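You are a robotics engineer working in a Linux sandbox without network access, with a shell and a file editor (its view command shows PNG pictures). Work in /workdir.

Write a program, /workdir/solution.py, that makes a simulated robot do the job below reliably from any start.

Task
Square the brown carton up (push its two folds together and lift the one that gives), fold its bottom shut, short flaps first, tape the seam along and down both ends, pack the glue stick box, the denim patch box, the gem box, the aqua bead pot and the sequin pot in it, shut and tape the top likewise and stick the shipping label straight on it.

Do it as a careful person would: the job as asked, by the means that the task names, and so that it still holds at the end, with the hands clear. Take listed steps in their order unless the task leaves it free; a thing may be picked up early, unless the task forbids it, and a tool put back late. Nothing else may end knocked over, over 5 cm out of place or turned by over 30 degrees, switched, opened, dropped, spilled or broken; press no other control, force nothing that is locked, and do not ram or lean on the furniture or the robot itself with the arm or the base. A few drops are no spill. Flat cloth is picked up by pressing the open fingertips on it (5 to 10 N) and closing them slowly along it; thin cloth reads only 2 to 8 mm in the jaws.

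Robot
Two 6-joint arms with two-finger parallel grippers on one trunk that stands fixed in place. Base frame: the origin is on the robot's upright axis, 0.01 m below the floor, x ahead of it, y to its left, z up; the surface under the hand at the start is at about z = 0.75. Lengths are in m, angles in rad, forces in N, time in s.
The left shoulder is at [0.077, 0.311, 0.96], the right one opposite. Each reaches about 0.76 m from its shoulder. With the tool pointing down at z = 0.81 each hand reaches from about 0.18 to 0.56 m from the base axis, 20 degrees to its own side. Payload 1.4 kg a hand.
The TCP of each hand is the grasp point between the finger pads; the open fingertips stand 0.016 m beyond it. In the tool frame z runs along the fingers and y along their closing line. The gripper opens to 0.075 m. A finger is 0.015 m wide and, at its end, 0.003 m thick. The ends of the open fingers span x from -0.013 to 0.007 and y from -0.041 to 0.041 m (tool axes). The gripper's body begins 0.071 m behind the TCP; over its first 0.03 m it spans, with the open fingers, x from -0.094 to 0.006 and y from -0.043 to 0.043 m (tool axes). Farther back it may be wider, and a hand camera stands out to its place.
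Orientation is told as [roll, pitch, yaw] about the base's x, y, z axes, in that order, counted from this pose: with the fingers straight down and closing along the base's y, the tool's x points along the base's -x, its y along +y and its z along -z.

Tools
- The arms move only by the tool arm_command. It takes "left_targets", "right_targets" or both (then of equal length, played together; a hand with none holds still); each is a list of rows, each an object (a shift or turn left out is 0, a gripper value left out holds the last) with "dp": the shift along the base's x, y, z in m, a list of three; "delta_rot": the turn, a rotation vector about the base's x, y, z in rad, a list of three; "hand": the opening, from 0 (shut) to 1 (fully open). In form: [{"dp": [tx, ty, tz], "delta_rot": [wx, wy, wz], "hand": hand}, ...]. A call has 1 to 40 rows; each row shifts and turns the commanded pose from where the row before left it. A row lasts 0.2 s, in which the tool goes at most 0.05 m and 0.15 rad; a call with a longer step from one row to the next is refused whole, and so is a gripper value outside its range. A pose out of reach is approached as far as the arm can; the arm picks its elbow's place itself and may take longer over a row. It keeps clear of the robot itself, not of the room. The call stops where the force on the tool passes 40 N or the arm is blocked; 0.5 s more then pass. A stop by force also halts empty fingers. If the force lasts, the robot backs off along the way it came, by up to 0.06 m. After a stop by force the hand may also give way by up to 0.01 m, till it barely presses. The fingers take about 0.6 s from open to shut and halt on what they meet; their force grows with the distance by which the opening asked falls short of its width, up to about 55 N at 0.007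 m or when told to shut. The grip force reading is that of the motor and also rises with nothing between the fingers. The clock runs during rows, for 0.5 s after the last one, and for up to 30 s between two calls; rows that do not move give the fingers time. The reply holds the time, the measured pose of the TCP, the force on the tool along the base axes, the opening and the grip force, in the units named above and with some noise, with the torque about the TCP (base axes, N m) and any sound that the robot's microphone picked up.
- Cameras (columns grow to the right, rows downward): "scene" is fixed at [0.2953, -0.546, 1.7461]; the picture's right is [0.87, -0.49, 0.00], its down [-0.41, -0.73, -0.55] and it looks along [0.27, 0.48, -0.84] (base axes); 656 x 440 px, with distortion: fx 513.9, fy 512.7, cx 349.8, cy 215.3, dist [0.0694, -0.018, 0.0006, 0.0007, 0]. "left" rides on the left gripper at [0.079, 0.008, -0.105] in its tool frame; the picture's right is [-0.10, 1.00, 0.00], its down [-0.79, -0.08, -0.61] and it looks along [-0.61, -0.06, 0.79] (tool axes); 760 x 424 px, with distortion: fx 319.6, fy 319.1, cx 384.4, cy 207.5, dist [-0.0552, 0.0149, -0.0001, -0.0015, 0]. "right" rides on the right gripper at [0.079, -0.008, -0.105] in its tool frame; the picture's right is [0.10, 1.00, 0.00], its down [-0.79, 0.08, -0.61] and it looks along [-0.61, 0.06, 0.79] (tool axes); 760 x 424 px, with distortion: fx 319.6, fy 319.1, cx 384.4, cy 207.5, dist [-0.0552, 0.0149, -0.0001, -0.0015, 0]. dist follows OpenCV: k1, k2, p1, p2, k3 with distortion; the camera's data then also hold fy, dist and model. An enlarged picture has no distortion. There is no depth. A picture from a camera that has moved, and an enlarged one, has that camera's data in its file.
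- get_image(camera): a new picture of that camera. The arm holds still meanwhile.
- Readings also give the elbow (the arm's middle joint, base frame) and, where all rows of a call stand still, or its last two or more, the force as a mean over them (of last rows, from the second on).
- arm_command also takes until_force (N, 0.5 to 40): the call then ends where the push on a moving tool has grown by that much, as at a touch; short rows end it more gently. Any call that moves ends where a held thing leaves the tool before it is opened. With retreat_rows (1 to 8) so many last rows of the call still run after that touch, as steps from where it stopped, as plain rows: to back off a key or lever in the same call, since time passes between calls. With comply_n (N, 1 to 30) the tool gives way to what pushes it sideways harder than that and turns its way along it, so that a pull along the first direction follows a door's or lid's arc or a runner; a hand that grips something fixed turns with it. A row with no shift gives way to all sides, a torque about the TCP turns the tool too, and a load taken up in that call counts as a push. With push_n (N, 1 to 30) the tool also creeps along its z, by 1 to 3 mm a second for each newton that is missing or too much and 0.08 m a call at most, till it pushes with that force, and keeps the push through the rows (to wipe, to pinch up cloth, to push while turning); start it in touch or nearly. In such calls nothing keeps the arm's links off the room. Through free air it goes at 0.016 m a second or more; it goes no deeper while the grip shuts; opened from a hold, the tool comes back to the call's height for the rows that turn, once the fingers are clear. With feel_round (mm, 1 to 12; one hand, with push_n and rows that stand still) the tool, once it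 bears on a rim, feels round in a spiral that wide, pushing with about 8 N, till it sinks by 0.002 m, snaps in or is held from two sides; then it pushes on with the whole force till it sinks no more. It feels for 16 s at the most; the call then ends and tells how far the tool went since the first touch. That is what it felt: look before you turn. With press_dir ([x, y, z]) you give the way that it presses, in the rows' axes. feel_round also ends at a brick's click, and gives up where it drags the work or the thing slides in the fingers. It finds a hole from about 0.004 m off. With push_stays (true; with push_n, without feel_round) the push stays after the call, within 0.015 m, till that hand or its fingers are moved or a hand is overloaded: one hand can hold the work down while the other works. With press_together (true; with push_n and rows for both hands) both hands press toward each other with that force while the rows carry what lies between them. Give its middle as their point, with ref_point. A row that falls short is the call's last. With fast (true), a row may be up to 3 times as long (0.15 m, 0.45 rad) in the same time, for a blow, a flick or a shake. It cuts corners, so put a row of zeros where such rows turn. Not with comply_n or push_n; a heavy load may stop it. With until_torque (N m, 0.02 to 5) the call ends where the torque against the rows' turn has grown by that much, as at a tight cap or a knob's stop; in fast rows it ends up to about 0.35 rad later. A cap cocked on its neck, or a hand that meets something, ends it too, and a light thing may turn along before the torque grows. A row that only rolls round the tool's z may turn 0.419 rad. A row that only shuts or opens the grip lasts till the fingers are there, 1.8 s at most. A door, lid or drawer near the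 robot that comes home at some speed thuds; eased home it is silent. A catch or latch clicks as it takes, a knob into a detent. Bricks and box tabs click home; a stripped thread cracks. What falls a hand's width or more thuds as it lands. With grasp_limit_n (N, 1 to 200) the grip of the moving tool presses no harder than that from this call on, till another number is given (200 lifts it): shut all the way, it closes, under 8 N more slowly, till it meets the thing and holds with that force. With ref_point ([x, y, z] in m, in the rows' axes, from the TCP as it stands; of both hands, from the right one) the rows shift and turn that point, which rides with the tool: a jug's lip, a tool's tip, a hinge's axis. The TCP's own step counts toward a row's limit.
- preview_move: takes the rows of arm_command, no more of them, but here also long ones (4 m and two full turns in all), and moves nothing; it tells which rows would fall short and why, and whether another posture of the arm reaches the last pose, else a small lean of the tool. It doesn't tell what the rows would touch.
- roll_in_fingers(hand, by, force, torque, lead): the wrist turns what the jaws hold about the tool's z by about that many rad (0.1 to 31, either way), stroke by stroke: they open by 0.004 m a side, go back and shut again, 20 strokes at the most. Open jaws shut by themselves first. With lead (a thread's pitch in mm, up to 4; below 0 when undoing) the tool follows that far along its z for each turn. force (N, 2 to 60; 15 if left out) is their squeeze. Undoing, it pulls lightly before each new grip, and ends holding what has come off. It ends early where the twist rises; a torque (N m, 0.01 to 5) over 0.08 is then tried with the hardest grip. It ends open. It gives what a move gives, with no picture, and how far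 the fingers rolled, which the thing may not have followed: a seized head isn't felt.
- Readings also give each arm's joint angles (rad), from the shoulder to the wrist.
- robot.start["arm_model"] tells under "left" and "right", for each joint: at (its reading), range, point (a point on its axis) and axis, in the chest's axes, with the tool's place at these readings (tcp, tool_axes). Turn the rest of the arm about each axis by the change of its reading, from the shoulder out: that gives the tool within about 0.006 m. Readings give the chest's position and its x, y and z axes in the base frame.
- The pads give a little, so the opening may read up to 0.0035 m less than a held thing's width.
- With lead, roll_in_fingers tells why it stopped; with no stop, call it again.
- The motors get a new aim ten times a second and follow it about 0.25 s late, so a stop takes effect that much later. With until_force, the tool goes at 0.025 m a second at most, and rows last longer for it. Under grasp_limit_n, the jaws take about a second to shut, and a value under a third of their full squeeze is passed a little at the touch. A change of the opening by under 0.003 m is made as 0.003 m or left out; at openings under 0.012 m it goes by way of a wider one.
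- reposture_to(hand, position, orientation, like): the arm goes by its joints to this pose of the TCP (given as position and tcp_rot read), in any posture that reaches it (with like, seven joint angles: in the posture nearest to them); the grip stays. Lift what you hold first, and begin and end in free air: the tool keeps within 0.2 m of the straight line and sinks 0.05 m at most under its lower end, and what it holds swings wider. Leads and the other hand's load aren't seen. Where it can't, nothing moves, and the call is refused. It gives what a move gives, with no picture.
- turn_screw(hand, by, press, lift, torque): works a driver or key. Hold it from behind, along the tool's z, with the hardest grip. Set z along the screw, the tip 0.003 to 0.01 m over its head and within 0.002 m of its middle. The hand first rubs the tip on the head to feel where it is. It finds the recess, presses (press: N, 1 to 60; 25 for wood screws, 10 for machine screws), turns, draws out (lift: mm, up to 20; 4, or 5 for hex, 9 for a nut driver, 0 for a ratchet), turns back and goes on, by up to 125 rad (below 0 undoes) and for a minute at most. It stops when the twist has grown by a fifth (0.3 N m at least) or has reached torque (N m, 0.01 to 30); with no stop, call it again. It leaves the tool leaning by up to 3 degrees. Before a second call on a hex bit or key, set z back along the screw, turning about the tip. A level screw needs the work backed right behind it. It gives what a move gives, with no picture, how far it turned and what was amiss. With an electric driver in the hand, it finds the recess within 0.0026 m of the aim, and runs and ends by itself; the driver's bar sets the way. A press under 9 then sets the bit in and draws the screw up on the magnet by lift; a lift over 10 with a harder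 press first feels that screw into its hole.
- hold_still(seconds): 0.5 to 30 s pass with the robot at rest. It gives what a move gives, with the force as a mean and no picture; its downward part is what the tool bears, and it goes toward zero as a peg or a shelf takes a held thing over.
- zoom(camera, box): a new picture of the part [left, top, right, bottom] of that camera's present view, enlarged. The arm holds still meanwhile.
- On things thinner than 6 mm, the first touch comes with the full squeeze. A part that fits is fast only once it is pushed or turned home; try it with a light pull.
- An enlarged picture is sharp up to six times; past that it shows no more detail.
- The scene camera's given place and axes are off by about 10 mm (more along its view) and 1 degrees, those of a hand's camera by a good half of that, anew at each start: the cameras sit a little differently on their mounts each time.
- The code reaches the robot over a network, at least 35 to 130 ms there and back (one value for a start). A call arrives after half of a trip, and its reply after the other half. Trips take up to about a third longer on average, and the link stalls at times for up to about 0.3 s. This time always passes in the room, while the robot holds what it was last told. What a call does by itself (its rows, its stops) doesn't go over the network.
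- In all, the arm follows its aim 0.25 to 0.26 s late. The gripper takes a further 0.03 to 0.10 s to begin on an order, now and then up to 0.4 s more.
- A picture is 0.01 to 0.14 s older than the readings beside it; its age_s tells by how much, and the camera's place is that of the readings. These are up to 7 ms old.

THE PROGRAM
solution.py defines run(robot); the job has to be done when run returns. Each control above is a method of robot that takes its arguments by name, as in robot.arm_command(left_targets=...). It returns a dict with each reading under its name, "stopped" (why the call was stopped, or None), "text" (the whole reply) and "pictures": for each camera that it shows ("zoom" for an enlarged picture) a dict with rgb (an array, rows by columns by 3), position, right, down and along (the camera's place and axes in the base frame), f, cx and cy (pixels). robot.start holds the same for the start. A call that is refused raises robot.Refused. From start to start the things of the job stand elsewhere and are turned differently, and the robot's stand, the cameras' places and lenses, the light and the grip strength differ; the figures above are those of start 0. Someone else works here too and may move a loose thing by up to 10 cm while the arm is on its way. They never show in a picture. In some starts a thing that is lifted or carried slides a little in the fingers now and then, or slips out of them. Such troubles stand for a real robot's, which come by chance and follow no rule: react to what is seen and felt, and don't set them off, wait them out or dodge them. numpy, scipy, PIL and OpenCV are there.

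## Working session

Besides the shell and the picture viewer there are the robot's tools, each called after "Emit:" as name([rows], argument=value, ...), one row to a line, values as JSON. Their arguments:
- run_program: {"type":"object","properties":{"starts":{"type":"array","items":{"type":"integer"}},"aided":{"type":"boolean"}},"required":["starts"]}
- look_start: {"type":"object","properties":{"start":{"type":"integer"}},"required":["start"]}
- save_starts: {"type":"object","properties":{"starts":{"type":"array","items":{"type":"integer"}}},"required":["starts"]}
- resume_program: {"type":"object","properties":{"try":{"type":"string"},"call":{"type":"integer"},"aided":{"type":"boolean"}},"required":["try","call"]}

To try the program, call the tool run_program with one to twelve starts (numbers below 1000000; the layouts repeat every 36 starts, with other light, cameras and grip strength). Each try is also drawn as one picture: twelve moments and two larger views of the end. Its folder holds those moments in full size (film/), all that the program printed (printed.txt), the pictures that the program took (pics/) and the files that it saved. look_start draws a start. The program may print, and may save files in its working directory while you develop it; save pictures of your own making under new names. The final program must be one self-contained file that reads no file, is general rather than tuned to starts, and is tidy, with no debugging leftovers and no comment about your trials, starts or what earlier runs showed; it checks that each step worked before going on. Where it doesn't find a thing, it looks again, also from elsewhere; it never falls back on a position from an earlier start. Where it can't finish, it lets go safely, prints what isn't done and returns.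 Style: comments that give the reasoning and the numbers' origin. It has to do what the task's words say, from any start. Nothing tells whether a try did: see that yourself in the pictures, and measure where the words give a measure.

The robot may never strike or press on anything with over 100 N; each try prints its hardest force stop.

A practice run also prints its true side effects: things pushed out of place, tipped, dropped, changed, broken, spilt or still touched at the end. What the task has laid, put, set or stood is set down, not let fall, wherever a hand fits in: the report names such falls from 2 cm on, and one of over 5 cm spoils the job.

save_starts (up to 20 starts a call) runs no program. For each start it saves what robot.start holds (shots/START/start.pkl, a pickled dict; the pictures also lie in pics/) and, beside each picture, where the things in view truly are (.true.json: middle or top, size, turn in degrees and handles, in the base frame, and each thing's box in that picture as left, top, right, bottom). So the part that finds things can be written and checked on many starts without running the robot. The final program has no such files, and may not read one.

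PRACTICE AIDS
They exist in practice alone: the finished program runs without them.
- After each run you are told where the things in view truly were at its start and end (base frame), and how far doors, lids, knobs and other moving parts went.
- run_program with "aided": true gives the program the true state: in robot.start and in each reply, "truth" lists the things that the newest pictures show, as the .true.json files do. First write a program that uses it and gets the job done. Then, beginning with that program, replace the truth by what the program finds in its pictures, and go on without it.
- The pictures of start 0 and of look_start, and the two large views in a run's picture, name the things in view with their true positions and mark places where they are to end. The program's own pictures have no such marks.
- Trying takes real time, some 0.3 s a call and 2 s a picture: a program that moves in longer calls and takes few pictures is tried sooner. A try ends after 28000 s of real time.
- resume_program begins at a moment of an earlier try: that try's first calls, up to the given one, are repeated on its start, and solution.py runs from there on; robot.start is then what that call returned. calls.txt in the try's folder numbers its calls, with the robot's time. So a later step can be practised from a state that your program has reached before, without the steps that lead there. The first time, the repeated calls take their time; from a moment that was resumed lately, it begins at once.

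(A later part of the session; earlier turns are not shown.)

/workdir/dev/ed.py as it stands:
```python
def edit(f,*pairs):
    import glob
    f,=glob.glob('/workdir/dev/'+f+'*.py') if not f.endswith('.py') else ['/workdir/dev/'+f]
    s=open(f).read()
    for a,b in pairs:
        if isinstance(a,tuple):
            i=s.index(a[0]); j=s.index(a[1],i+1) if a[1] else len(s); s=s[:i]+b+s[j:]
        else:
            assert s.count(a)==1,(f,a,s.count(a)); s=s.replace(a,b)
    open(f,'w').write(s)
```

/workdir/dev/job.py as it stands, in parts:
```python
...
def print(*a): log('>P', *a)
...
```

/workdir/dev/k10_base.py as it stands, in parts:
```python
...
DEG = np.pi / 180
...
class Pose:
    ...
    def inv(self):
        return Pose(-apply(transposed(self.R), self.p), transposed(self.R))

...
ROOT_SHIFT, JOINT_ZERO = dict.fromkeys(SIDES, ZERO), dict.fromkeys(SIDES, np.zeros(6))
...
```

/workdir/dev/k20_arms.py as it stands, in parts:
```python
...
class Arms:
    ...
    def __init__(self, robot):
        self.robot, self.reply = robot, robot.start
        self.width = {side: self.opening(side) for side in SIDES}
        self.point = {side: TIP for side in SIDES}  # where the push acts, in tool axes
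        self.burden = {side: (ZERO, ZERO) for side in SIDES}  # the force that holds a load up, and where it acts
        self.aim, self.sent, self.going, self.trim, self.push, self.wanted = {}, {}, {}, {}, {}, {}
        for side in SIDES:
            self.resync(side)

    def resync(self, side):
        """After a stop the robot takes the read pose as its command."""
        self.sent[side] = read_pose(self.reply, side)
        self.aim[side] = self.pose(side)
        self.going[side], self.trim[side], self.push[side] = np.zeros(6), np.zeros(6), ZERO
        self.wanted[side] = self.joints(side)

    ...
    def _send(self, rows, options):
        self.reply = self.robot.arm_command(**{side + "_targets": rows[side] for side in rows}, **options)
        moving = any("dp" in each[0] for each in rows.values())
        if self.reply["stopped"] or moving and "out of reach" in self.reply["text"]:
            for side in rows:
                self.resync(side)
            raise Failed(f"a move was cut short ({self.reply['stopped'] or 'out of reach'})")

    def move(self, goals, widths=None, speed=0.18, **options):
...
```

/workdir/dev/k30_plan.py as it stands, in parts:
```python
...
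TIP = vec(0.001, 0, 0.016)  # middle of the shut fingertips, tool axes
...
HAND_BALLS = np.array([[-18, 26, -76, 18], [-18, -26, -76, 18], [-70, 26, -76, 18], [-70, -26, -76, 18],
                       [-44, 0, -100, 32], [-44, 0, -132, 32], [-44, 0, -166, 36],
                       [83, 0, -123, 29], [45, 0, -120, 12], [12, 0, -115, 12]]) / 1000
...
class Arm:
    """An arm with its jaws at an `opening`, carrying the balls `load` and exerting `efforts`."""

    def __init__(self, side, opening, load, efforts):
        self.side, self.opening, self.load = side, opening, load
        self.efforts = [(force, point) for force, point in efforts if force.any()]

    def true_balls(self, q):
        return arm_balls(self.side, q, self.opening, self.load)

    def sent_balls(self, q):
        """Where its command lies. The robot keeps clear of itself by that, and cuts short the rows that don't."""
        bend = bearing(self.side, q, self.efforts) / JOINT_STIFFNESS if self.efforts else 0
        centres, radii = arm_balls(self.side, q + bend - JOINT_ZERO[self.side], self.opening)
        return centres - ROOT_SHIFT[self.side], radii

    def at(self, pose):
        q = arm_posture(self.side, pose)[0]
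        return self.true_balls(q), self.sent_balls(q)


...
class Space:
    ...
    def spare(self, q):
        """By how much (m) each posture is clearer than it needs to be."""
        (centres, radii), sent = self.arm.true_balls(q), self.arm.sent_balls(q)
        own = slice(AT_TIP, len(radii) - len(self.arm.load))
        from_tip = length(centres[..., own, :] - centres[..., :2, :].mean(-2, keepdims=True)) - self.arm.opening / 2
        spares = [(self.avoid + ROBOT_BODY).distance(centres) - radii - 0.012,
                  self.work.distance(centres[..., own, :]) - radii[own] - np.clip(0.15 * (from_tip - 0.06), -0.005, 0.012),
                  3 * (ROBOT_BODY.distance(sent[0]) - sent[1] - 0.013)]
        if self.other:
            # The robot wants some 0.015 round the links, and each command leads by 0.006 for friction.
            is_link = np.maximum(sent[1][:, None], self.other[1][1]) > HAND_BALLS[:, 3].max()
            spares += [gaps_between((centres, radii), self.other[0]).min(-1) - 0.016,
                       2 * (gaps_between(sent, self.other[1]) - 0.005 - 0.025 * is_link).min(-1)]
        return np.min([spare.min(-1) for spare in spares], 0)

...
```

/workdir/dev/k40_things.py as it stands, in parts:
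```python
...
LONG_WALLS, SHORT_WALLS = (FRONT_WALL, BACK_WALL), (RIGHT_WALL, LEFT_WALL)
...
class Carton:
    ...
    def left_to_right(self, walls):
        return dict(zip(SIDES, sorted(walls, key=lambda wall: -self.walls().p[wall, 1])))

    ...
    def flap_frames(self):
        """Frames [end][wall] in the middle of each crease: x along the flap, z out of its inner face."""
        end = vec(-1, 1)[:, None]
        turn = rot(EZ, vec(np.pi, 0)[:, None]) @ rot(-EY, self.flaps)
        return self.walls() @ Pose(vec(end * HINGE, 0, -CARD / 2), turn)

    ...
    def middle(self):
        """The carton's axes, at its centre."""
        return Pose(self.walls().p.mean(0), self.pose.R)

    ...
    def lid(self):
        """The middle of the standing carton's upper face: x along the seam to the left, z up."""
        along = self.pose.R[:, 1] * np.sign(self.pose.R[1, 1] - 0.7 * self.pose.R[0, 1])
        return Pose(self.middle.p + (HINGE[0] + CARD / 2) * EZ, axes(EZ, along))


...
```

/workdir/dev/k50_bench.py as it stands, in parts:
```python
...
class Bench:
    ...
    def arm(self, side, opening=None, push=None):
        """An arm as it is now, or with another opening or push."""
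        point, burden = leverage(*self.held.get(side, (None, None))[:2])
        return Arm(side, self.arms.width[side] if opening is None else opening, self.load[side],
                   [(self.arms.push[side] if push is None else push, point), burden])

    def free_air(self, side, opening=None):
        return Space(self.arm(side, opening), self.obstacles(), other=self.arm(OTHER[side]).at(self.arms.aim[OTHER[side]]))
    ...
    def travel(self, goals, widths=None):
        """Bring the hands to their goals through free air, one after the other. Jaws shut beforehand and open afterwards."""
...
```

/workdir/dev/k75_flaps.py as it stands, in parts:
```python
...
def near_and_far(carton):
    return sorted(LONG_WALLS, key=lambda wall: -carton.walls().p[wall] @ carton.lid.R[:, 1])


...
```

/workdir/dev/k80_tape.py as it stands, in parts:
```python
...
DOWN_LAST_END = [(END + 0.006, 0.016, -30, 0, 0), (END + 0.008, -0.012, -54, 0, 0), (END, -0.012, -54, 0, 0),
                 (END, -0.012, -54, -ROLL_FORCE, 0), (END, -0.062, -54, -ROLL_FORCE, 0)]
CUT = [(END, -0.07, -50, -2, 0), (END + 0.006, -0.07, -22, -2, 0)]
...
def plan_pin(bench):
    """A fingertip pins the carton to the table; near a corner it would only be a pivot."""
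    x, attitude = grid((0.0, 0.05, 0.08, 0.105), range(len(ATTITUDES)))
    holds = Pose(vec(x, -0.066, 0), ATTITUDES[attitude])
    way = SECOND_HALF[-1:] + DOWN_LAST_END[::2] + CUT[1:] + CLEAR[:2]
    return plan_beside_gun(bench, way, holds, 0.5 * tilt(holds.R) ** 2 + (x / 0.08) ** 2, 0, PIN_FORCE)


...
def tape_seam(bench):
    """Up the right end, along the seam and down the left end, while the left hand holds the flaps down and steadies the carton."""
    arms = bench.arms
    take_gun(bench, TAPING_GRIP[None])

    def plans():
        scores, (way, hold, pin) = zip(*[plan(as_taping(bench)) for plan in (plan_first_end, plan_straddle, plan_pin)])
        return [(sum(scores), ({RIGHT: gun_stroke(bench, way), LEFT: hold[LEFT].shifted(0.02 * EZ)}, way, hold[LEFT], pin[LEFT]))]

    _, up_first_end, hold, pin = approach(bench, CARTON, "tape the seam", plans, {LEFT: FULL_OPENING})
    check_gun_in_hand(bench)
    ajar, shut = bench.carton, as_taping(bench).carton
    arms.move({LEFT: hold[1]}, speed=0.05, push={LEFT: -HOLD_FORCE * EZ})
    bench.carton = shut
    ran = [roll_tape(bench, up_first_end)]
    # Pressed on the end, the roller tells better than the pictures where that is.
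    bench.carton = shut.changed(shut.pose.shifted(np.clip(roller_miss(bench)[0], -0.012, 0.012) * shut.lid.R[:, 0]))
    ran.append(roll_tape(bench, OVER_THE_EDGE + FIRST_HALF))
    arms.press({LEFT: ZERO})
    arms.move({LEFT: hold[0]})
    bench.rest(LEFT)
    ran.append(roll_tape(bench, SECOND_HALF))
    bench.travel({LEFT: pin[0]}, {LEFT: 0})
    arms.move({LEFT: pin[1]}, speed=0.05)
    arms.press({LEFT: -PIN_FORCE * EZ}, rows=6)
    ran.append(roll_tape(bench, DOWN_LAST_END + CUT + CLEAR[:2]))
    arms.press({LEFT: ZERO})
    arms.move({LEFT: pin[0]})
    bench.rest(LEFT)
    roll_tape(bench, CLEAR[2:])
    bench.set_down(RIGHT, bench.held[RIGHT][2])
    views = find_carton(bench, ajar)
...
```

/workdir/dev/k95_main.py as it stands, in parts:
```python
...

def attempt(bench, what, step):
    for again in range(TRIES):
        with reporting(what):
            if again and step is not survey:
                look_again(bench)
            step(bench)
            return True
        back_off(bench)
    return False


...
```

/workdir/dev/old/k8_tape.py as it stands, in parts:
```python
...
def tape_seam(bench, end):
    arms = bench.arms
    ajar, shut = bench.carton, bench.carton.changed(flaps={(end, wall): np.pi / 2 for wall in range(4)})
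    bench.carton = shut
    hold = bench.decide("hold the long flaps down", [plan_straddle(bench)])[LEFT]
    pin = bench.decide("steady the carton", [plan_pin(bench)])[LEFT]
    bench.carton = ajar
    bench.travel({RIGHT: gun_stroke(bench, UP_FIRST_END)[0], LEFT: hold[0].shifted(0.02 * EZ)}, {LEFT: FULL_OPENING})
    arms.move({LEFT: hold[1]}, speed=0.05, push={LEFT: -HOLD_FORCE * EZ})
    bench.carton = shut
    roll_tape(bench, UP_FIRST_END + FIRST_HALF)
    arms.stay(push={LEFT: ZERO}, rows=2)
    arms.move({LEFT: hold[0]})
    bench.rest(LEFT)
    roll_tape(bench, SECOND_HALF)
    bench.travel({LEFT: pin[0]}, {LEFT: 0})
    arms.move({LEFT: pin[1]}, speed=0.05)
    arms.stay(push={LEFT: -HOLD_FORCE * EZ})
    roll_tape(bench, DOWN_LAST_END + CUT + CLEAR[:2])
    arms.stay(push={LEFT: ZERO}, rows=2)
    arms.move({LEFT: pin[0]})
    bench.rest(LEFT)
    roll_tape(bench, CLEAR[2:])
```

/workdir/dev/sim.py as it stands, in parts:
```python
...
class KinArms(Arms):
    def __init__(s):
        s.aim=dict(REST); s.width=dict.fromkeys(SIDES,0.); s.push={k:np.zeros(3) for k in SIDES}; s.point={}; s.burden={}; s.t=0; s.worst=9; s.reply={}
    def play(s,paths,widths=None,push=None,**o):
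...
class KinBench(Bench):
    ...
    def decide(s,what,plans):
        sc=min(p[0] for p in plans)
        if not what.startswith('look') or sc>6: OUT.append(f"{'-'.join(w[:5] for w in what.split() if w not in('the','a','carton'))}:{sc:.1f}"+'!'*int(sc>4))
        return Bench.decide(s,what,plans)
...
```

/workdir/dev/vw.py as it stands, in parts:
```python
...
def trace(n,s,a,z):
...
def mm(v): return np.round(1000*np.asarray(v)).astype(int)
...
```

```bash
cd /workdir && cat > /tmp/e.py <<'EOF'
exec(open('/workdir/dev/ed.py').read())
edit('k30',
('''    """An arm with its jaws at an `opening`, carrying the balls `load` and exerting `efforts`."""

    def __init__(self, side, opening, load, efforts):
        self.side, self.opening, self.load = side, opening, load
''','''    """An arm with its jaws at an `opening`, carrying the balls `load` and exerting `efforts`. `berth` is added room to the robot itself."""

    def __init__(self, side, opening, load, efforts, berth):
        self.side, self.opening, self.load, self.berth = side, opening, load, berth
'''),
('return centres - ROOT_SHIFT[self.side], radii\n','return centres - ROOT_SHIFT[self.side], radii + self.berth\n'),
('''            # The robot wants some 0.015 round the links, and each command leads by 0.006 for friction.
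            is_link = np.maximum(sent[1][:, None], self.other[1][1]) > HAND_BALLS[:, 3].max()
''','''            # The robot wants some 0.015 round the links, 0.03 to a finger, and each command leads by 0.006 for friction.
            thinner, thicker = np.sort(np.broadcast_arrays(radii[:len(sent[1]), None], radii[:len(sent[1])]), 0)
            wanted = 0.005 + (thicker > HAND_BALLS[:, 3].max()) * np.maximum(0.043 - thinner, 0.025)
'''),
('self.other[1]) - 0.005 - 0.025 * is_link)','self.other[1]) - wanted)'))
edit('k50',('''point), burden])

    def free_air''','''point), burden], self.arms.berth)

    def free_air'''))
edit('k20',
('''        self.aim, self.sent, self.going,''','''        self.berth = 0.0  # grows when the robot cuts a move short to keep clear of itself, so that the next plan differs
        self.aim, self.sent, self.going,'''),
('''            for side in rows:
                self.resync(side)
            raise''','''            for side in rows:
                self.resync(side)
            self.berth = min(self.berth + 0.003 * ("would meet" in self.reply["text"]), 0.006)
            raise'''))
edit('k95',('''def attempt(bench, what, step):
''','''def attempt(bench, what, step):
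    bench.arms.berth = 0.0
'''))
edit('k80',
('SECOND_HALF[-1:] + DOWN_LAST_END[::2] + CUT[1:]','SECOND_HALF[-1:] + DOWN_LAST_END + CUT[1:]'),
('(way, hold, pin) = zip','(way, hold, _) = zip'),
('way, hold[LEFT], pin[LEFT]))]','way, hold[LEFT]))]'),
('_, up_first_end, hold, pin = approach','_, up_first_end, hold = approach'),
('''    bench.travel({LEFT: pin[0]}, {LEFT: 0})
''','''    pin = bench.decide("steady the carton", [plan_pin(bench)])[LEFT]
    bench.travel({LEFT: pin[0]}, {LEFT: 0})
'''))
EOF
python3 /tmp/e.py; sed -i 's/s.worst=9; s.reply={}/s.worst=9; s.reply={}; s.berth=0./' dev/sim.py; grep -n "berth\|vars(A)\|A\.going" dev/devlib.py dev/off.py | head -5; cat dev/k75_flaps.py
```

```text
# ----------------------------------------------------------------------------
# Folding the flaps
# ----------------------------------------------------------------------------
# Angles in degrees through which the jaws lead a flap. It stays at about the last.
OUTWARD, INWARD, APART = (-18, -36, -54, -26), (17, 34, 50, 30), (-4, -14, -24, -8)
HOLD_FORCE = 12.0  # keeps the long flaps down


def plan_bend(bench, walls, angles):
    """`walls` gives, for one hand or both, the wall whose upper flap it bends."""
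    carton, end = bench.carton, bench.carton.up
    states = [carton] * 2 + [carton.changed(flaps={(end, tuple(walls.values())): angle * DEG}) for angle in (*angles, angles[-1])]
    if angles[0] > 0:  # the flap's edges then square the carton
        states[3:] = [state.sheared(np.clip(state.corner, 86 * DEG, 94 * DEG)) for state in states[3:]]
    grips, cost = flap_grips(LONG if FRONT_WALL in walls.values() else SHORT)
    off = vec(np.r_[0.045, np.zeros(len(states) - 2), 0.045], 0, 0)
    options = {side: (stacked([state.flap_frames()[end, wall] for state in states]) @ grips[:, None].shifted(off), cost) for side, wall in walls.items()}
    score, plan = bench.weigh(options, dict.fromkeys(walls, FLAP_OPENING), [state.boxes() for state in states], alone=True)
    return score, (plan, states[-1])


def bend_flaps(bench, choices, angles):
    """Bend flaps in the jaws, which neither shoves nor shears the carton."""
    arms = bench.arms
    plan, bent = approach(bench, CARTON, "bend a flap", lambda: [plan_bend(bench, walls, angles) for walls in choices], FLAP_OPENING)
    grip_flaps(bench, plan)
    bench.carton = bent
    # The crease's moment would lift that end of the carton with about 1 N.
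    arms.move(step_of(plan, 2), speed=0.04, push=dict.fromkeys(plan, -3 * (angles[0] > 0) * EZ))
    arms.move({side: stroke[3:-2] for side, stroke in plan.items()}, speed=0.04)
    arms.move(step_of(plan, -2), speed=0.04, push=dict.fromkeys(plan, ZERO))
    arms.jaws(dict.fromkeys(plan, FLAP_OPENING))
    arms.move(step_of(plan, -1), speed=0.1)
    find_carton(bench)


def flap_pushes(frames):
    """Ways for shut fingertips to follow a flap's outer face through its `frames`, and their costs."""
    follow = frames[-1].turn_to(frames) * vec(0, 0.3)[:, None, None, None]
    turned = (rot(follow) @ ATTITUDES[:, None]).reshape(-1, len(frames), 3, 3)
    strokes = Pose(frames @ (0.064, 0, -CARD / 2), turned) @ Pose(-TIP)
    return strokes, 1 - dot(turned[..., 2], frames.R[..., 2]).mean(-1)


def plan_fold(bench, depth):
    """To stay in, a short flap has to be pushed far into the carton."""
    carton, end = bench.carton.sheared(np.pi / 2), bench.carton.up
    angles = np.linspace(carton.flaps[end, SHORT_WALLS], depth, 7)
    states = [carton.changed(flaps={(end, SHORT_WALLS): pair}) for pair in (angles[0] - 22 * DEG, *angles)]
    frames = {side: stacked([state.flap_frames()[end, wall] for state in states]) for side, wall in carton.left_to_right(SHORT_WALLS).items()}
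    boxes = [state.boxes() for state in states[1:2] + states[1:]]
    pushes = {side: vec(0, 0, 2, 3, 4, 4.5, 5, 6)[:, None] * frames[side].R[..., 2] for side in SIDES}  # the crease yields at 4.8 N
    score, plan = bench.weigh({side: flap_pushes(frames[side]) for side in SIDES}, dict.fromkeys(SIDES, 0), boxes, pushes=pushes)
    return score, (plan, pushes, carton.changed(flaps={(end, SHORT_WALLS): 85 * DEG}))


def fold_pair(bench, depth):
    """Fold both short flaps at once, so that the two pushes cancel and the carton stays where it is."""
    arms = bench.arms
    plan, pushes, folded = approach(bench, CARTON, "fold the short flaps", lambda: [plan_fold(bench, depth)], 0)
    before = bench.carton
    for k in range(1, len(plan[LEFT])):
        arms.move(step_of(plan, k), speed=0.06, push=step_of(pushes, k))
        if k > 1 and sum((arms.aim[side].p - arms.pose(side).p) @ unit(pushes[side][k]) for side in SIDES) > 0.035:
            break  # a long flap is in their way
    else:
        bench.carton = folded
        bench.wait(30)
    arms.move({side: plan[side][k:0:-1] for side in SIDES}, speed=0.1, push=dict.fromkeys(SIDES, ZERO))
    find_carton(bench, before)


def near_and_far(carton):
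    return sorted(LONG_WALLS, key=lambda wall: -carton.walls().p[wall] @ carton.lid.R[:, 1])


def shutting(carton, wall, side, count, bracing):
    """The carton's states as a hand shuts a long flap and presses it down, that hand's ways, and both hands' pushes.

    The other hand has hold of the carton, bears down on it with the force `bracing` and pushes back.
    """
    angles = np.linspace(carton.flaps[carton.up, wall], 89 * DEG, count)
    states = [carton.changed(flaps={(carton.up, wall): angle}) for angle in np.r_[angles[0] - 25 * DEG, angles, angles[-1]]]
    frames = stacked([state.flap_frames()[carton.up, wall] for state in states])
    push = np.r_[0, 0, 4, [7.5] * (count - 2), HOLD_FORCE][:, None] * frames.R[..., 2]  # the crease yields at 7.5 N
    return states[1:2] + states[1:], flap_pushes(frames), {side: push, OTHER[side]: push * (-0.9, -0.9, 0) - bracing * EZ}


def plan_tuck(bench):
    """The left jaws start the far long flap, while the right tip holds its short flap down: 10 degrees proud, it would jam."""
    end, (near, wall), short = bench.carton.up, near_and_far(bench.carton), bench.carton.left_to_right(SHORT_WALLS)[RIGHT]
    carton = bench.carton.changed(flaps={(end, short): 95 * DEG})
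    states = [carton] * 2 + [carton.changed(flaps={(end, wall): max(angle * DEG, carton.flaps[end, wall])}) for angle in (18, 36)]
    grips, cost = flap_grips(LONG)
    off = vec(0.045, 0, 0, 0)
    folds = stacked([state.flap_frames()[end, wall] for state in states]) @ grips[:, None].shifted(vec(off, 0, 0))
    # The grip has to leave the right hand room for shutting the near flap next.
    later, (ways, costs), pushes = shutting(states[-1], near, RIGHT, 4, 3)
    score, plan = bench.weigh({LEFT: (folds[:, np.r_[0:4, [3] * 6]], cost), RIGHT: (ways[:, np.r_[[0] * 4, 0:6]], costs)}, {LEFT: 0.02, RIGHT: 0},
                              [state.boxes() for state in states + later], pushes={side: np.pad(push, ((4, 0), (0, 0))) for side, push in pushes.items()})
    across, attitude = grid((-0.04, -0.025, 0.025, 0.04), range(len(ATTITUDES)))
    tips = carton.flap_frames()[end, short] @ vec(0.052, across[:, None], -CARD / 2 - off)
    holds = Pose(tips, ATTITUDES[attitude, None]) @ Pose(-TIP)
    more, plan = bench.weigh({LEFT: (plan[LEFT][None, :4], 0), RIGHT: (holds, 0.3 * tilt(ATTITUDES[attitude]) ** 2)},
                             {LEFT: 0.02, RIGHT: 0}, [state.boxes() for state in states])
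    return max(score, more), (plan, states[-1])


def shut_flap(bench, wall, side):
    """Push a long flap shut and keep it pressed down."""
    arms = bench.arms
    states, ways, pushes = shutting(bench.carton, wall, side, 13, -arms.push[OTHER[side]][2])
    plan = bench.choose("shut a long flap", {side: ways}, {side: 0}, [state.boxes() for state in states], pushes=pushes)
    bench.travel(step_of(plan, 0), {side: 0})
    for k in range(1, len(states) - 1):
        arms.move(step_of(plan, k), speed=0.05, push=step_of(pushes, k))
        # A tip that trails slides toward the crease, where it needs ever more force.
        if k < len(states) - 3:
            arms.settle(side, tolerance=0.004, tries=2)
        require(length(arms.pose(side).p - arms.aim[side].p) < 0.018, "the fingertip slid off its place on a long flap")
    arms.press({side: -HOLD_FORCE * EZ})
    bench.carton = states[-1]


def fold_long_flaps(bench):
    arms, end = bench.arms, bench.carton.up
    plan, tucked = approach(bench, CARTON, "fold a long flap", lambda: [plan_tuck(bench)], {LEFT: FLAP_OPENING, RIGHT: 0})
    before, (near, far) = bench.carton, near_and_far(bench.carton)
    arms.move({RIGHT: plan[RIGHT][1]}, speed=0.05, push={RIGHT: -1.5 * EZ})
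    grip_flaps(bench, {LEFT: plan[LEFT]})
    arms.move({LEFT: plan[LEFT][2:]}, speed=0.04, push={LEFT: -3 * EZ})
    arms.move({RIGHT: plan[RIGHT][0]}, speed=0.1, push={RIGHT: ZERO})
    bench.carton = tucked
    shut_flap(bench, near, RIGHT)
    arms.move({LEFT: plan[LEFT][2]}, speed=0.05, push={LEFT: ZERO})
    arms.jaws({LEFT: FLAP_OPENING})
    bench.carton = bench.carton.changed(flaps={(end, far): max(16 * DEG, before.flaps[end, far])})
    arms.move({LEFT: plan[LEFT][2].shifted(0.05 * bench.carton.flap_frames().R[end, far, :, 0])}, speed=0.1)
    shut_flap(bench, far, LEFT)
    bench.wait(20)
    bench.carton = before.changed(flaps={(end, LONG_WALLS): 53 * DEG})
    arms.move({side: arms.aim[side].shifted(0.065 * EZ - 0.03 * before.walls().R[wall, :, 2])
               for side, wall in zip(SIDES, (far, near))}, speed=0.06, push=dict.fromkeys(SIDES, ZERO))
    find_carton(bench, before)
```

```bash
cd /workdir && G='^>|^- (fold|tuck|shut|carry|slide|bend|hold|push)' dev/X 67 0 8 9 | head -32 | cut -c1-125; G='^>|^- (fold|tuck|shut|carry|slide|bend|hold|push)' dev/X 67 30 8 9 | head -16| cut -c1-125;  G='^>|^- (fold|tuck|shut|carry|slide|bend|hold|push)' dev/X 67 11 4 | head -8| cut -c1-125
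```

```text
> STEP 8 #654 t=1290
> fold the short flaps 3.4
> #676 C (.406,-.034,58) up1 c90 90,90,90,90 1,68,-0,57 | moved d[-1 -5 1] r1 c-1 f94@5 
- fold the short flaps .8
> #690 C (.406,-.034,58) up1 c90 90,90,90,90 1,68,-0,57 | moved d[0 -1 1] r0 c-1 f2@4 
> #690 has_moved carton
- fold the short flaps 2.7
> #712 C (.405,-.033,58) up1 c90 90,90,90,90 1,73,-0,63 | moved d[-2 0 1] r0 c0 f7@7 
- fold the short flaps .7
> #726 C (.405,-.033,58) up1 c90 90,90,90,90 1,73,-0,63 | moved d[0 0 1] r0 c-0 f2@4 
> #726 has_moved carton
- fold the short flaps .8
> #740 C (.405,-.033,58) up1 c90 90,90,90,90 1,73,-0,63 | moved d[-1 -1 1] r0 c0 f2@4 
> #740 has_moved carton
- fold the short flaps 2.7
> #759 C (.405,-.033,58) up1 c90 90,90,90,90 1,76,-0,65 | moved d[-1 0 1] r0 c-0 f3@7 
>P While folding the short top flaps: a short flap springs back.
> #772 C (.405,-.032,58) up1 c90 90,90,90,90 1,76,-0,65 | moved d[0 2 1] r1 c0 f2@4 
- fold the short flaps .7
> #796 C (.404,-.032,58) up1 c90 90,90,90,90 1,78,-0,76 | moved d[-3 0 1] r0 c0 f-9@7 
> fold the short flaps 3.1
> #818 C (.403,-.031,58) up1 c90 90,90,90,90 1,78,-0,76 | moved d[-2 -1 1] r1 c0 f4@7 
- fold the short flaps .8
> #832 C (.403,-.031,58) up1 c90 90,90,90,90 1,78,-0,76 | moved d[-1 0 1] r0 c-0 f2@4 
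> #832 has_moved carton
> fold the short flaps 3.1
> #854 C (.403,-.031,58) up1 c90 90,90,90,90 1,78,-0,76 | moved d[-2 0 1] r0 c0 f4@7 
> STEP 9 #854 t=1695
- carry the carton .1
> #870 C (.436,-.086,43) up1 c90 90,90,90,90 1,77,1,76 | moved d[-4 -6 1] r0 c-0 f2@4 
- fold a long flap .3
- shut a long flap .1
> STEP 8 #667 t=1364
- fold the short flaps .7
> #681 C (.370,-.044,26) up1 c91 90,90,90,90 1,-25,1,-25 | moved d[-2 0 0] r1 c0 f-2@6 
> #681 has_moved carton
- fold the short flaps .7
> #695 C (.370,-.044,26) up1 c91 90,90,90,90 1,-25,1,-25 | moved d[-2 1 0] r0 c0 f-1@6 
> #695 has_moved carton
- fold the short flaps .7
> #716 C (.370,-.044,26) up1 c91 90,90,90,90 1,82,1,86 | moved d[-2 1 0] r0 c1 f-3@5 
> STEP 9 #716 t=1499
- carry the carton .1
> #734 C (.411,-.064,33) up1 c91 90,90,90,90 1,82,1,86 | moved d[-9 -4 0] r0 c0 f-2@6 
- fold a long flap .4
- shut a long flap .2
- shut a long flap .2
>P While folding the long top flaps: the fingertip slid off its place on a long flap.
> STEP 4 #243 t=511
- carry the carton .4
> #260 C (.437,-.046,48) up0 c88 -1,85,-1,78 -4,-2,2,-0 | moved d[-3 -6 1] r0 c-1 f-1@7 
- fold a long flap .3
- shut a long flap .1
>P While folding the long bottom flaps: the fingertip slid off its place on a long flap.
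> #316 C (.417,-.055,46) up0 c88 -6,88,19,78 -4,-2,2,-0 | moved d[-21 -10 1] r1 c-1 f-17@2 
- carry the carton .1
```

```bash
cd /workdir && f(){ dev/Q 67 $1 $2 $3 | sed -E 's/ w[0-9.]+//g; s/ C\[[^]]*\]//; s/ I\[[^]]*\]//' | cut -c1-150; }; f 0 870 975 | awk '/shut a long/{n++} n>=1' | sed '/^>P/q' | tail -16; echo; f 11 262 300 | awk '/shut a long/{n++} n>=1' | sed '/^>P/q' | tail -12; echo;  f 30 735 830 | awk '/shut a long/{n++} n>=2' | sed '/^>P/q' | sed -n '1,2p;$!{h;d};' ; f 30 735 830 | sed '/^>P/q' | tail -9
```

```text
#937 | L[.464 -.046 .897] e[-2 3 -3] F[11 -3 2] y-58 bt=7 ft=19 lt=83 rt=87
#938 | L[.465 -.047 .897] e[-1 2 -2] F[6 -1 -1]
#939 | L[.463 -.05 .896] e[0 2 1] F[11 -3 2] | R[.419 -.116 .859] e[6 -2 4] F[0 -2 15] y-58 bt=7 ft=22 lt=83 rt=87
#940 | L[.461 -.053 .893] e[2 2 4] F[11 -3 3] | R[.42 -.116 .859] e[6 -2 4] F[-1 -1 16] y-58 bt=7 ft=26 lt=83 rt=87
#941 | L[.461 -.052 .892] e[1 3 2] F[6 1 4]
#942 | L[.461 -.053 .887] e[5 4 3] F[8 -1 5] | R[.42 -.116 .86 ] e[6 -2 4] F[2 -1 17] y-58 bt=7 ft=29 lt=83 rt=88
#943 | L[.462 -.054 .887] e[6 4 3] F[4 2 6] y-58 bt=7 ft=30 lt=83 rt=88
#944 | L[.463 -.054 .887] e[6 3 3] F[2 3 5]
#945 | L[.462 -.055 .883] e[8 4 5] F[4 2 8] | R[.419 -.117 .859] e[6 -3 4] F[-1 -2 17] y-58 bt=7 ft=33 lt=83 rt=88
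#946 | L[.463 -.056 .883] e[9 4 5] F[1 6 7] y-58 bt=7 ft=33 lt=84 rt=88
#947 | L[.463 -.056 .883] e[9 3 5] F[5 4 6] y-58 bt=7 ft=34 lt=84 rt=88
#948 | L[.463 -.057 .881] e[10 4 9] F[6 4 11] | R[.42 -.117 .86 ] e[6 -3 5] F[2 -2 19] y-58 bt=7 ft=35 lt=84 rt=88
#949 | L[.464 -.057 .88 ] e[12 4 8] F[4 6 12] y-58 bt=6 ft=36 lt=84 rt=88
#950 | L[.464 -.058 .88 ] e[12 3 8] F[8 6 13]
#951 | L[.465 -.06 .877] e[14 2 12] F[6 5 14] | R[.416 -.119 .859] e[2 -6 3] F[-1 -1 21] y-58 bt=4 ft=39 lt=84 rt=88
>P While folding the long top flaps: the fingertip slid off its place on a long flap.

#289 | R[.403 -.097 .994] e[9 1 15] F[-1 -6 19]
#290 | R[.402 -.096 .991] e[8 1 12] F[-1 -5 21]
#291 | L[.436 .003 .966] e[-7 -15 1] F[0 4 7] | R[.409 -.091 .992] e[10 2 16] F[-4 -4 17] y-48 bb=36 lb=83 rb=102
#292 | R[.408 -.09 .991] e[9 2 15] F[2 -3 23]
#293 | R[.408 -.091 .991] e[9 2 15] F[2 -5 23]
#294 | L[.437 .004 .966] e[-6 -15 1] F[1 1 7] | R[.413 -.087 .988] e[9 0 18] F[-5 -4 20] y-48 bb=36 lb=83 rb=89
#295 | R[.412 -.087 .985] e[9 0 14] F[3 -4 26]
#296 | R[.412 -.087 .985] e[9 0 15] F[3 -6 25]
#297 | L[.438 .006 .967] e[-5 -13 1] F[-1 3 7] | R[.417 -.083 .984] e[10 0 19] F[-4 -6 21] y-48 bb=35 fb=4 lb=83 rb=88
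#298 | R[.417 -.082 .982] e[10 1 17] F[5 -5 27] y-48 bb=35 fb=4 lb=83 rb=88
#299 | R[.418 -.082 .982] e[10 1 17] F[4 -6 26]
>P While folding the long bottom flaps: the fingertip slid off its place on a long flap.

- shut a long flap .2
- left margin .24 z[-.22 -.77 -.59] cam[.56 .4 -.73] -> z[.09 -.57 -.81] cam[.79 .54 -.3 ]
#811 | L[.442 -.036 .887] e[7 3 6] F[8 7 14] y-62 bt=-23 ft=50 lt=87 rt=92
#812 | L[.442 -.037 .887] e[7 1 5] F[7 8 14] y-62 bt=-24 ft=52 lt=87 rt=93
#813 | L[.44 -.039 .886] e[8 1 10] F[8 10 17] | R[.364 -.107 .832] e[-25 -18 -21] F[-2 -6 10] y-62 bt=-25 ft=54 lt=87 rt=95
#814 | L[.439 -.039 .886] e[8 1 11] F[7 12 20]
#815 | L[.44 -.039 .887] e[8 1 12] F[2 15 20]
#816 | L[.441 -.041 .885] e[11 1 16] F[4 12 22] | R[.365 -.108 .832] e[-25 -18 -21] F[2 -5 11]
#817 | L[.441 -.04 .88 ] e[11 1 11] F[4 14 23]
#818 | L[.442 -.041 .883] e[12 1 14] F[5 12 22]
>P While folding the long top flaps: the fingertip slid off its place on a long flap.
```

```bash
cd /workdir && cat > /tmp/t.py <<'EOF'
exec(open('/workdir/dev/vw.py').read())
def go(n,s,a,z):
    print(n,s); last=None
    for h,c,P in trace(n,s,a,z):
        if h['call']!='arm_command': continue
        near,far=near_and_far(c); lr=c.left_to_right(SHORT_WALLS); F=c.flap_frames()[c.up]
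        row=(mm(F[near].inv()@(P[RIGHT]@TIP)),np.round(c.flaps[c.up,[near,far,lr[LEFT],lr[RIGHT]]]/DEG).astype(int))
        if last is None or np.abs(row[0]-last[0]).max()>6 or np.abs(row[1]-last[1]).max()>3:
            last=row; print(h['n'],'tip',row[0],'n/f/l/r',row[1],'mid',mm(c.middle.p),'y%.0f c%.0f'%(c.lid.yaw/DEG-90,c.corner/DEG),'z',np.round(F[near].R.T@P[RIGHT].R[:,2],1),'F',np.round(np.array(h['right_ft_force'])@F[near].R).astype(int))
go(67,0,878,906); go(67,11,268,292); go(67,30,742,775)
EOF
python3 /tmp/t.py 2>&1 | sed 's/0\././g; s/  */ /g; s/\[ /[/g'
```

```text
67 0
878 tip [-8 64 59] n/f/l/r [1 1 76 103] mid [436 -86 792] y43 c90 z [-.9 -.3 .2] F [5 -1 1]
883 tip [-18 68 63] n/f/l/r [0 22 77 112] mid [434 -90 799] y44 c92 z [-.9 -.3 .1] F [5 1 2]
884 tip [31 69 68] n/f/l/r [0 24 78 105] mid [434 -90 799] y44 c92 z [-.9 -.3 .1] F [-4 0 -2]
885 tip [40 49 87] n/f/l/r [-11 27 80 102] mid [368 -126 792] y21 c92 z [-.3 -.5 .8] F [-10 1 10]
888 tip [64 37 86] n/f/l/r [-5 29 81 99] mid [376 -115 792] y24 c92 z [-.3 -.5 .8] F [-4 4 1]
891 tip [66 30 87] n/f/l/r [-2 30 81 98] mid [377 -114 792] y24 c92 z [-.3 -.5 .8] F [-1 2 1]
896 tip [61 23 89] n/f/l/r [-2 30 82 96] mid [378 -114 792] y25 c92 z [-.3 -.5 .8] F [8 -3 2]
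897 tip [53 25 95] n/f/l/r [-1 30 82 96] mid [378 -114 792] y25 c92 z [-.4 -.5 .8] F [5 1 -5]
900 tip [46 18 95] n/f/l/r [-2 31 82 95] mid [379 -114 792] y25 c92 z [-.4 -.5 .7] F [4 -2 -6]
67 11
268 tip [-13 70 110] n/f/l/r [-1 -1 78 102] mid [437 -46 864] y48 c88 z [-.8 -.5 .4] F [5 -5 -3]
273 tip [-13 69 112] n/f/l/r [-1 26 79 102] mid [434 -51 865] y49 c88 z [-.8 -.5 .4] F [6 3 1]
274 tip [32 69 119] n/f/l/r [-1 34 82 102] mid [434 -54 864] y48 c88 z [-.8 -.5 .4] F [-4 0 -1]
275 tip [41 15 53] n/f/l/r [-46 34 82 102] mid [418 -69 864] y40 c88 z [-.8 -.4 .4] F [-1 4 6]
276 tip [50 8 59] n/f/l/r [-30 34 82 102] mid [421 -64 865] y41 c88 z [-.7 -.4 .5] F [4 -3 -4]
279 tip [46 8 62] n/f/l/r [-26 35 83 102] mid [423 -61 864] y42 c88 z [-.7 -.4 .5] F [7 -5 -6]
281 tip [39 9 57] n/f/l/r [-34 35 83 102] mid [423 -61 864] y42 c88 z [-.8 -.4 .4] F [9 1 5]
282 tip [47 10 64] n/f/l/r [-22 35 83 102] mid [422 -62 864] y42 c88 z [-.7 -.4 .6] F [9 -2 -5]
285 tip [56 9 69] n/f/l/r [-14 36 83 102] mid [422 -62 864] y42 c88 z [-.7 -.4 .7] F [12 -3 -6]
288 tip [57 9 69] n/f/l/r [-9 36 83 102] mid [422 -63 864] y42 c88 z [-.6 -.4 .7] F [14 -2 -6]
291 tip [65 9 73] n/f/l/r [-2 36 83 102] mid [422 -63 864] y42 c88 z [-.6 -.4 .7] F [17 0 -6]
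67 30
742 tip [-12 67 56] n/f/l/r [1 1 86 103] mid [411 -64 789] y33 c91 z [-.9 -.5 .1] F [5 -1 0]
747 tip [-12 67 56] n/f/l/r [1 35 86 104] mid [411 -64 789] y33 c91 z [-.9 -.5 .1] F [5 -1 1]
748 tip [35 68 57] n/f/l/r [1 35 86 87] mid [410 -64 789] y33 c91 z [-.9 -.4 .1] F [-5 2 -1]
749 tip [36 37 59] n/f/l/r [-31 34 86 87] mid [379 -81 789] y19 c91 z [-.5 -.7 .5] F [-9 0 8]
752 tip [49 21 61] n/f/l/r [-20 34 86 87] mid [382 -78 789] y21 c91 z [-.5 -.7 .5] F [-3 1 -1]
755 tip [49 18 64] n/f/l/r [-14 34 86 87] mid [383 -78 789] y21 c91 z [-.5 -.7 .6] F [3 0 -7]
758 tip [46 20 72] n/f/l/r [-14 35 86 87] mid [383 -77 789] y21 c91 z [-.5 -.6 .5] F [2 -1 -7]
759 tip [44 17 65] n/f/l/r [-14 35 86 87] mid [383 -77 789] y21 c91 z [-.5 -.7 .5] F [1 2 1]
761 tip [41 15 73] n/f/l/r [-14 35 86 87] mid [383 -77 789] y21 c91 z [-.6 -.7 .5] F [2 -1 -6]
766 tip [27 12 81] n/f/l/r [-14 35 86 87] mid [383 -77 789] y21 c91 z [-.6 -.6 .5] F [2 -1 -6]
768 tip [19 11 79] n/f/l/r [-14 35 86 87] mid [387 -75 789] y25 c91 z [-.6 -.6 .5] F [2 -2 -6]
770 tip [27 8 83] n/f/l/r [-14 35 86 87] mid [387 -75 789] y25 c91 z [-.6 -.6 .5] F [-4 3 3]
771 tip [14 10 80] n/f/l/r [-14 35 86 87] mid [387 -75 789] y25 c91 z [-.7 -.6 .4] F [1 0 -6]
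773 tip [7 9 81] n/f/l/r [-14 35 86 87] mid [387 -75 789] y25 c91 z [-.7 -.6 .4] F [3 -2 -7]
775 tip [-3 7 81] n/f/l/r [-14 35 86 87] mid [388 -75 789] y25 c91 z [-.7 -.6 .4] F [3 -2 -6]
```

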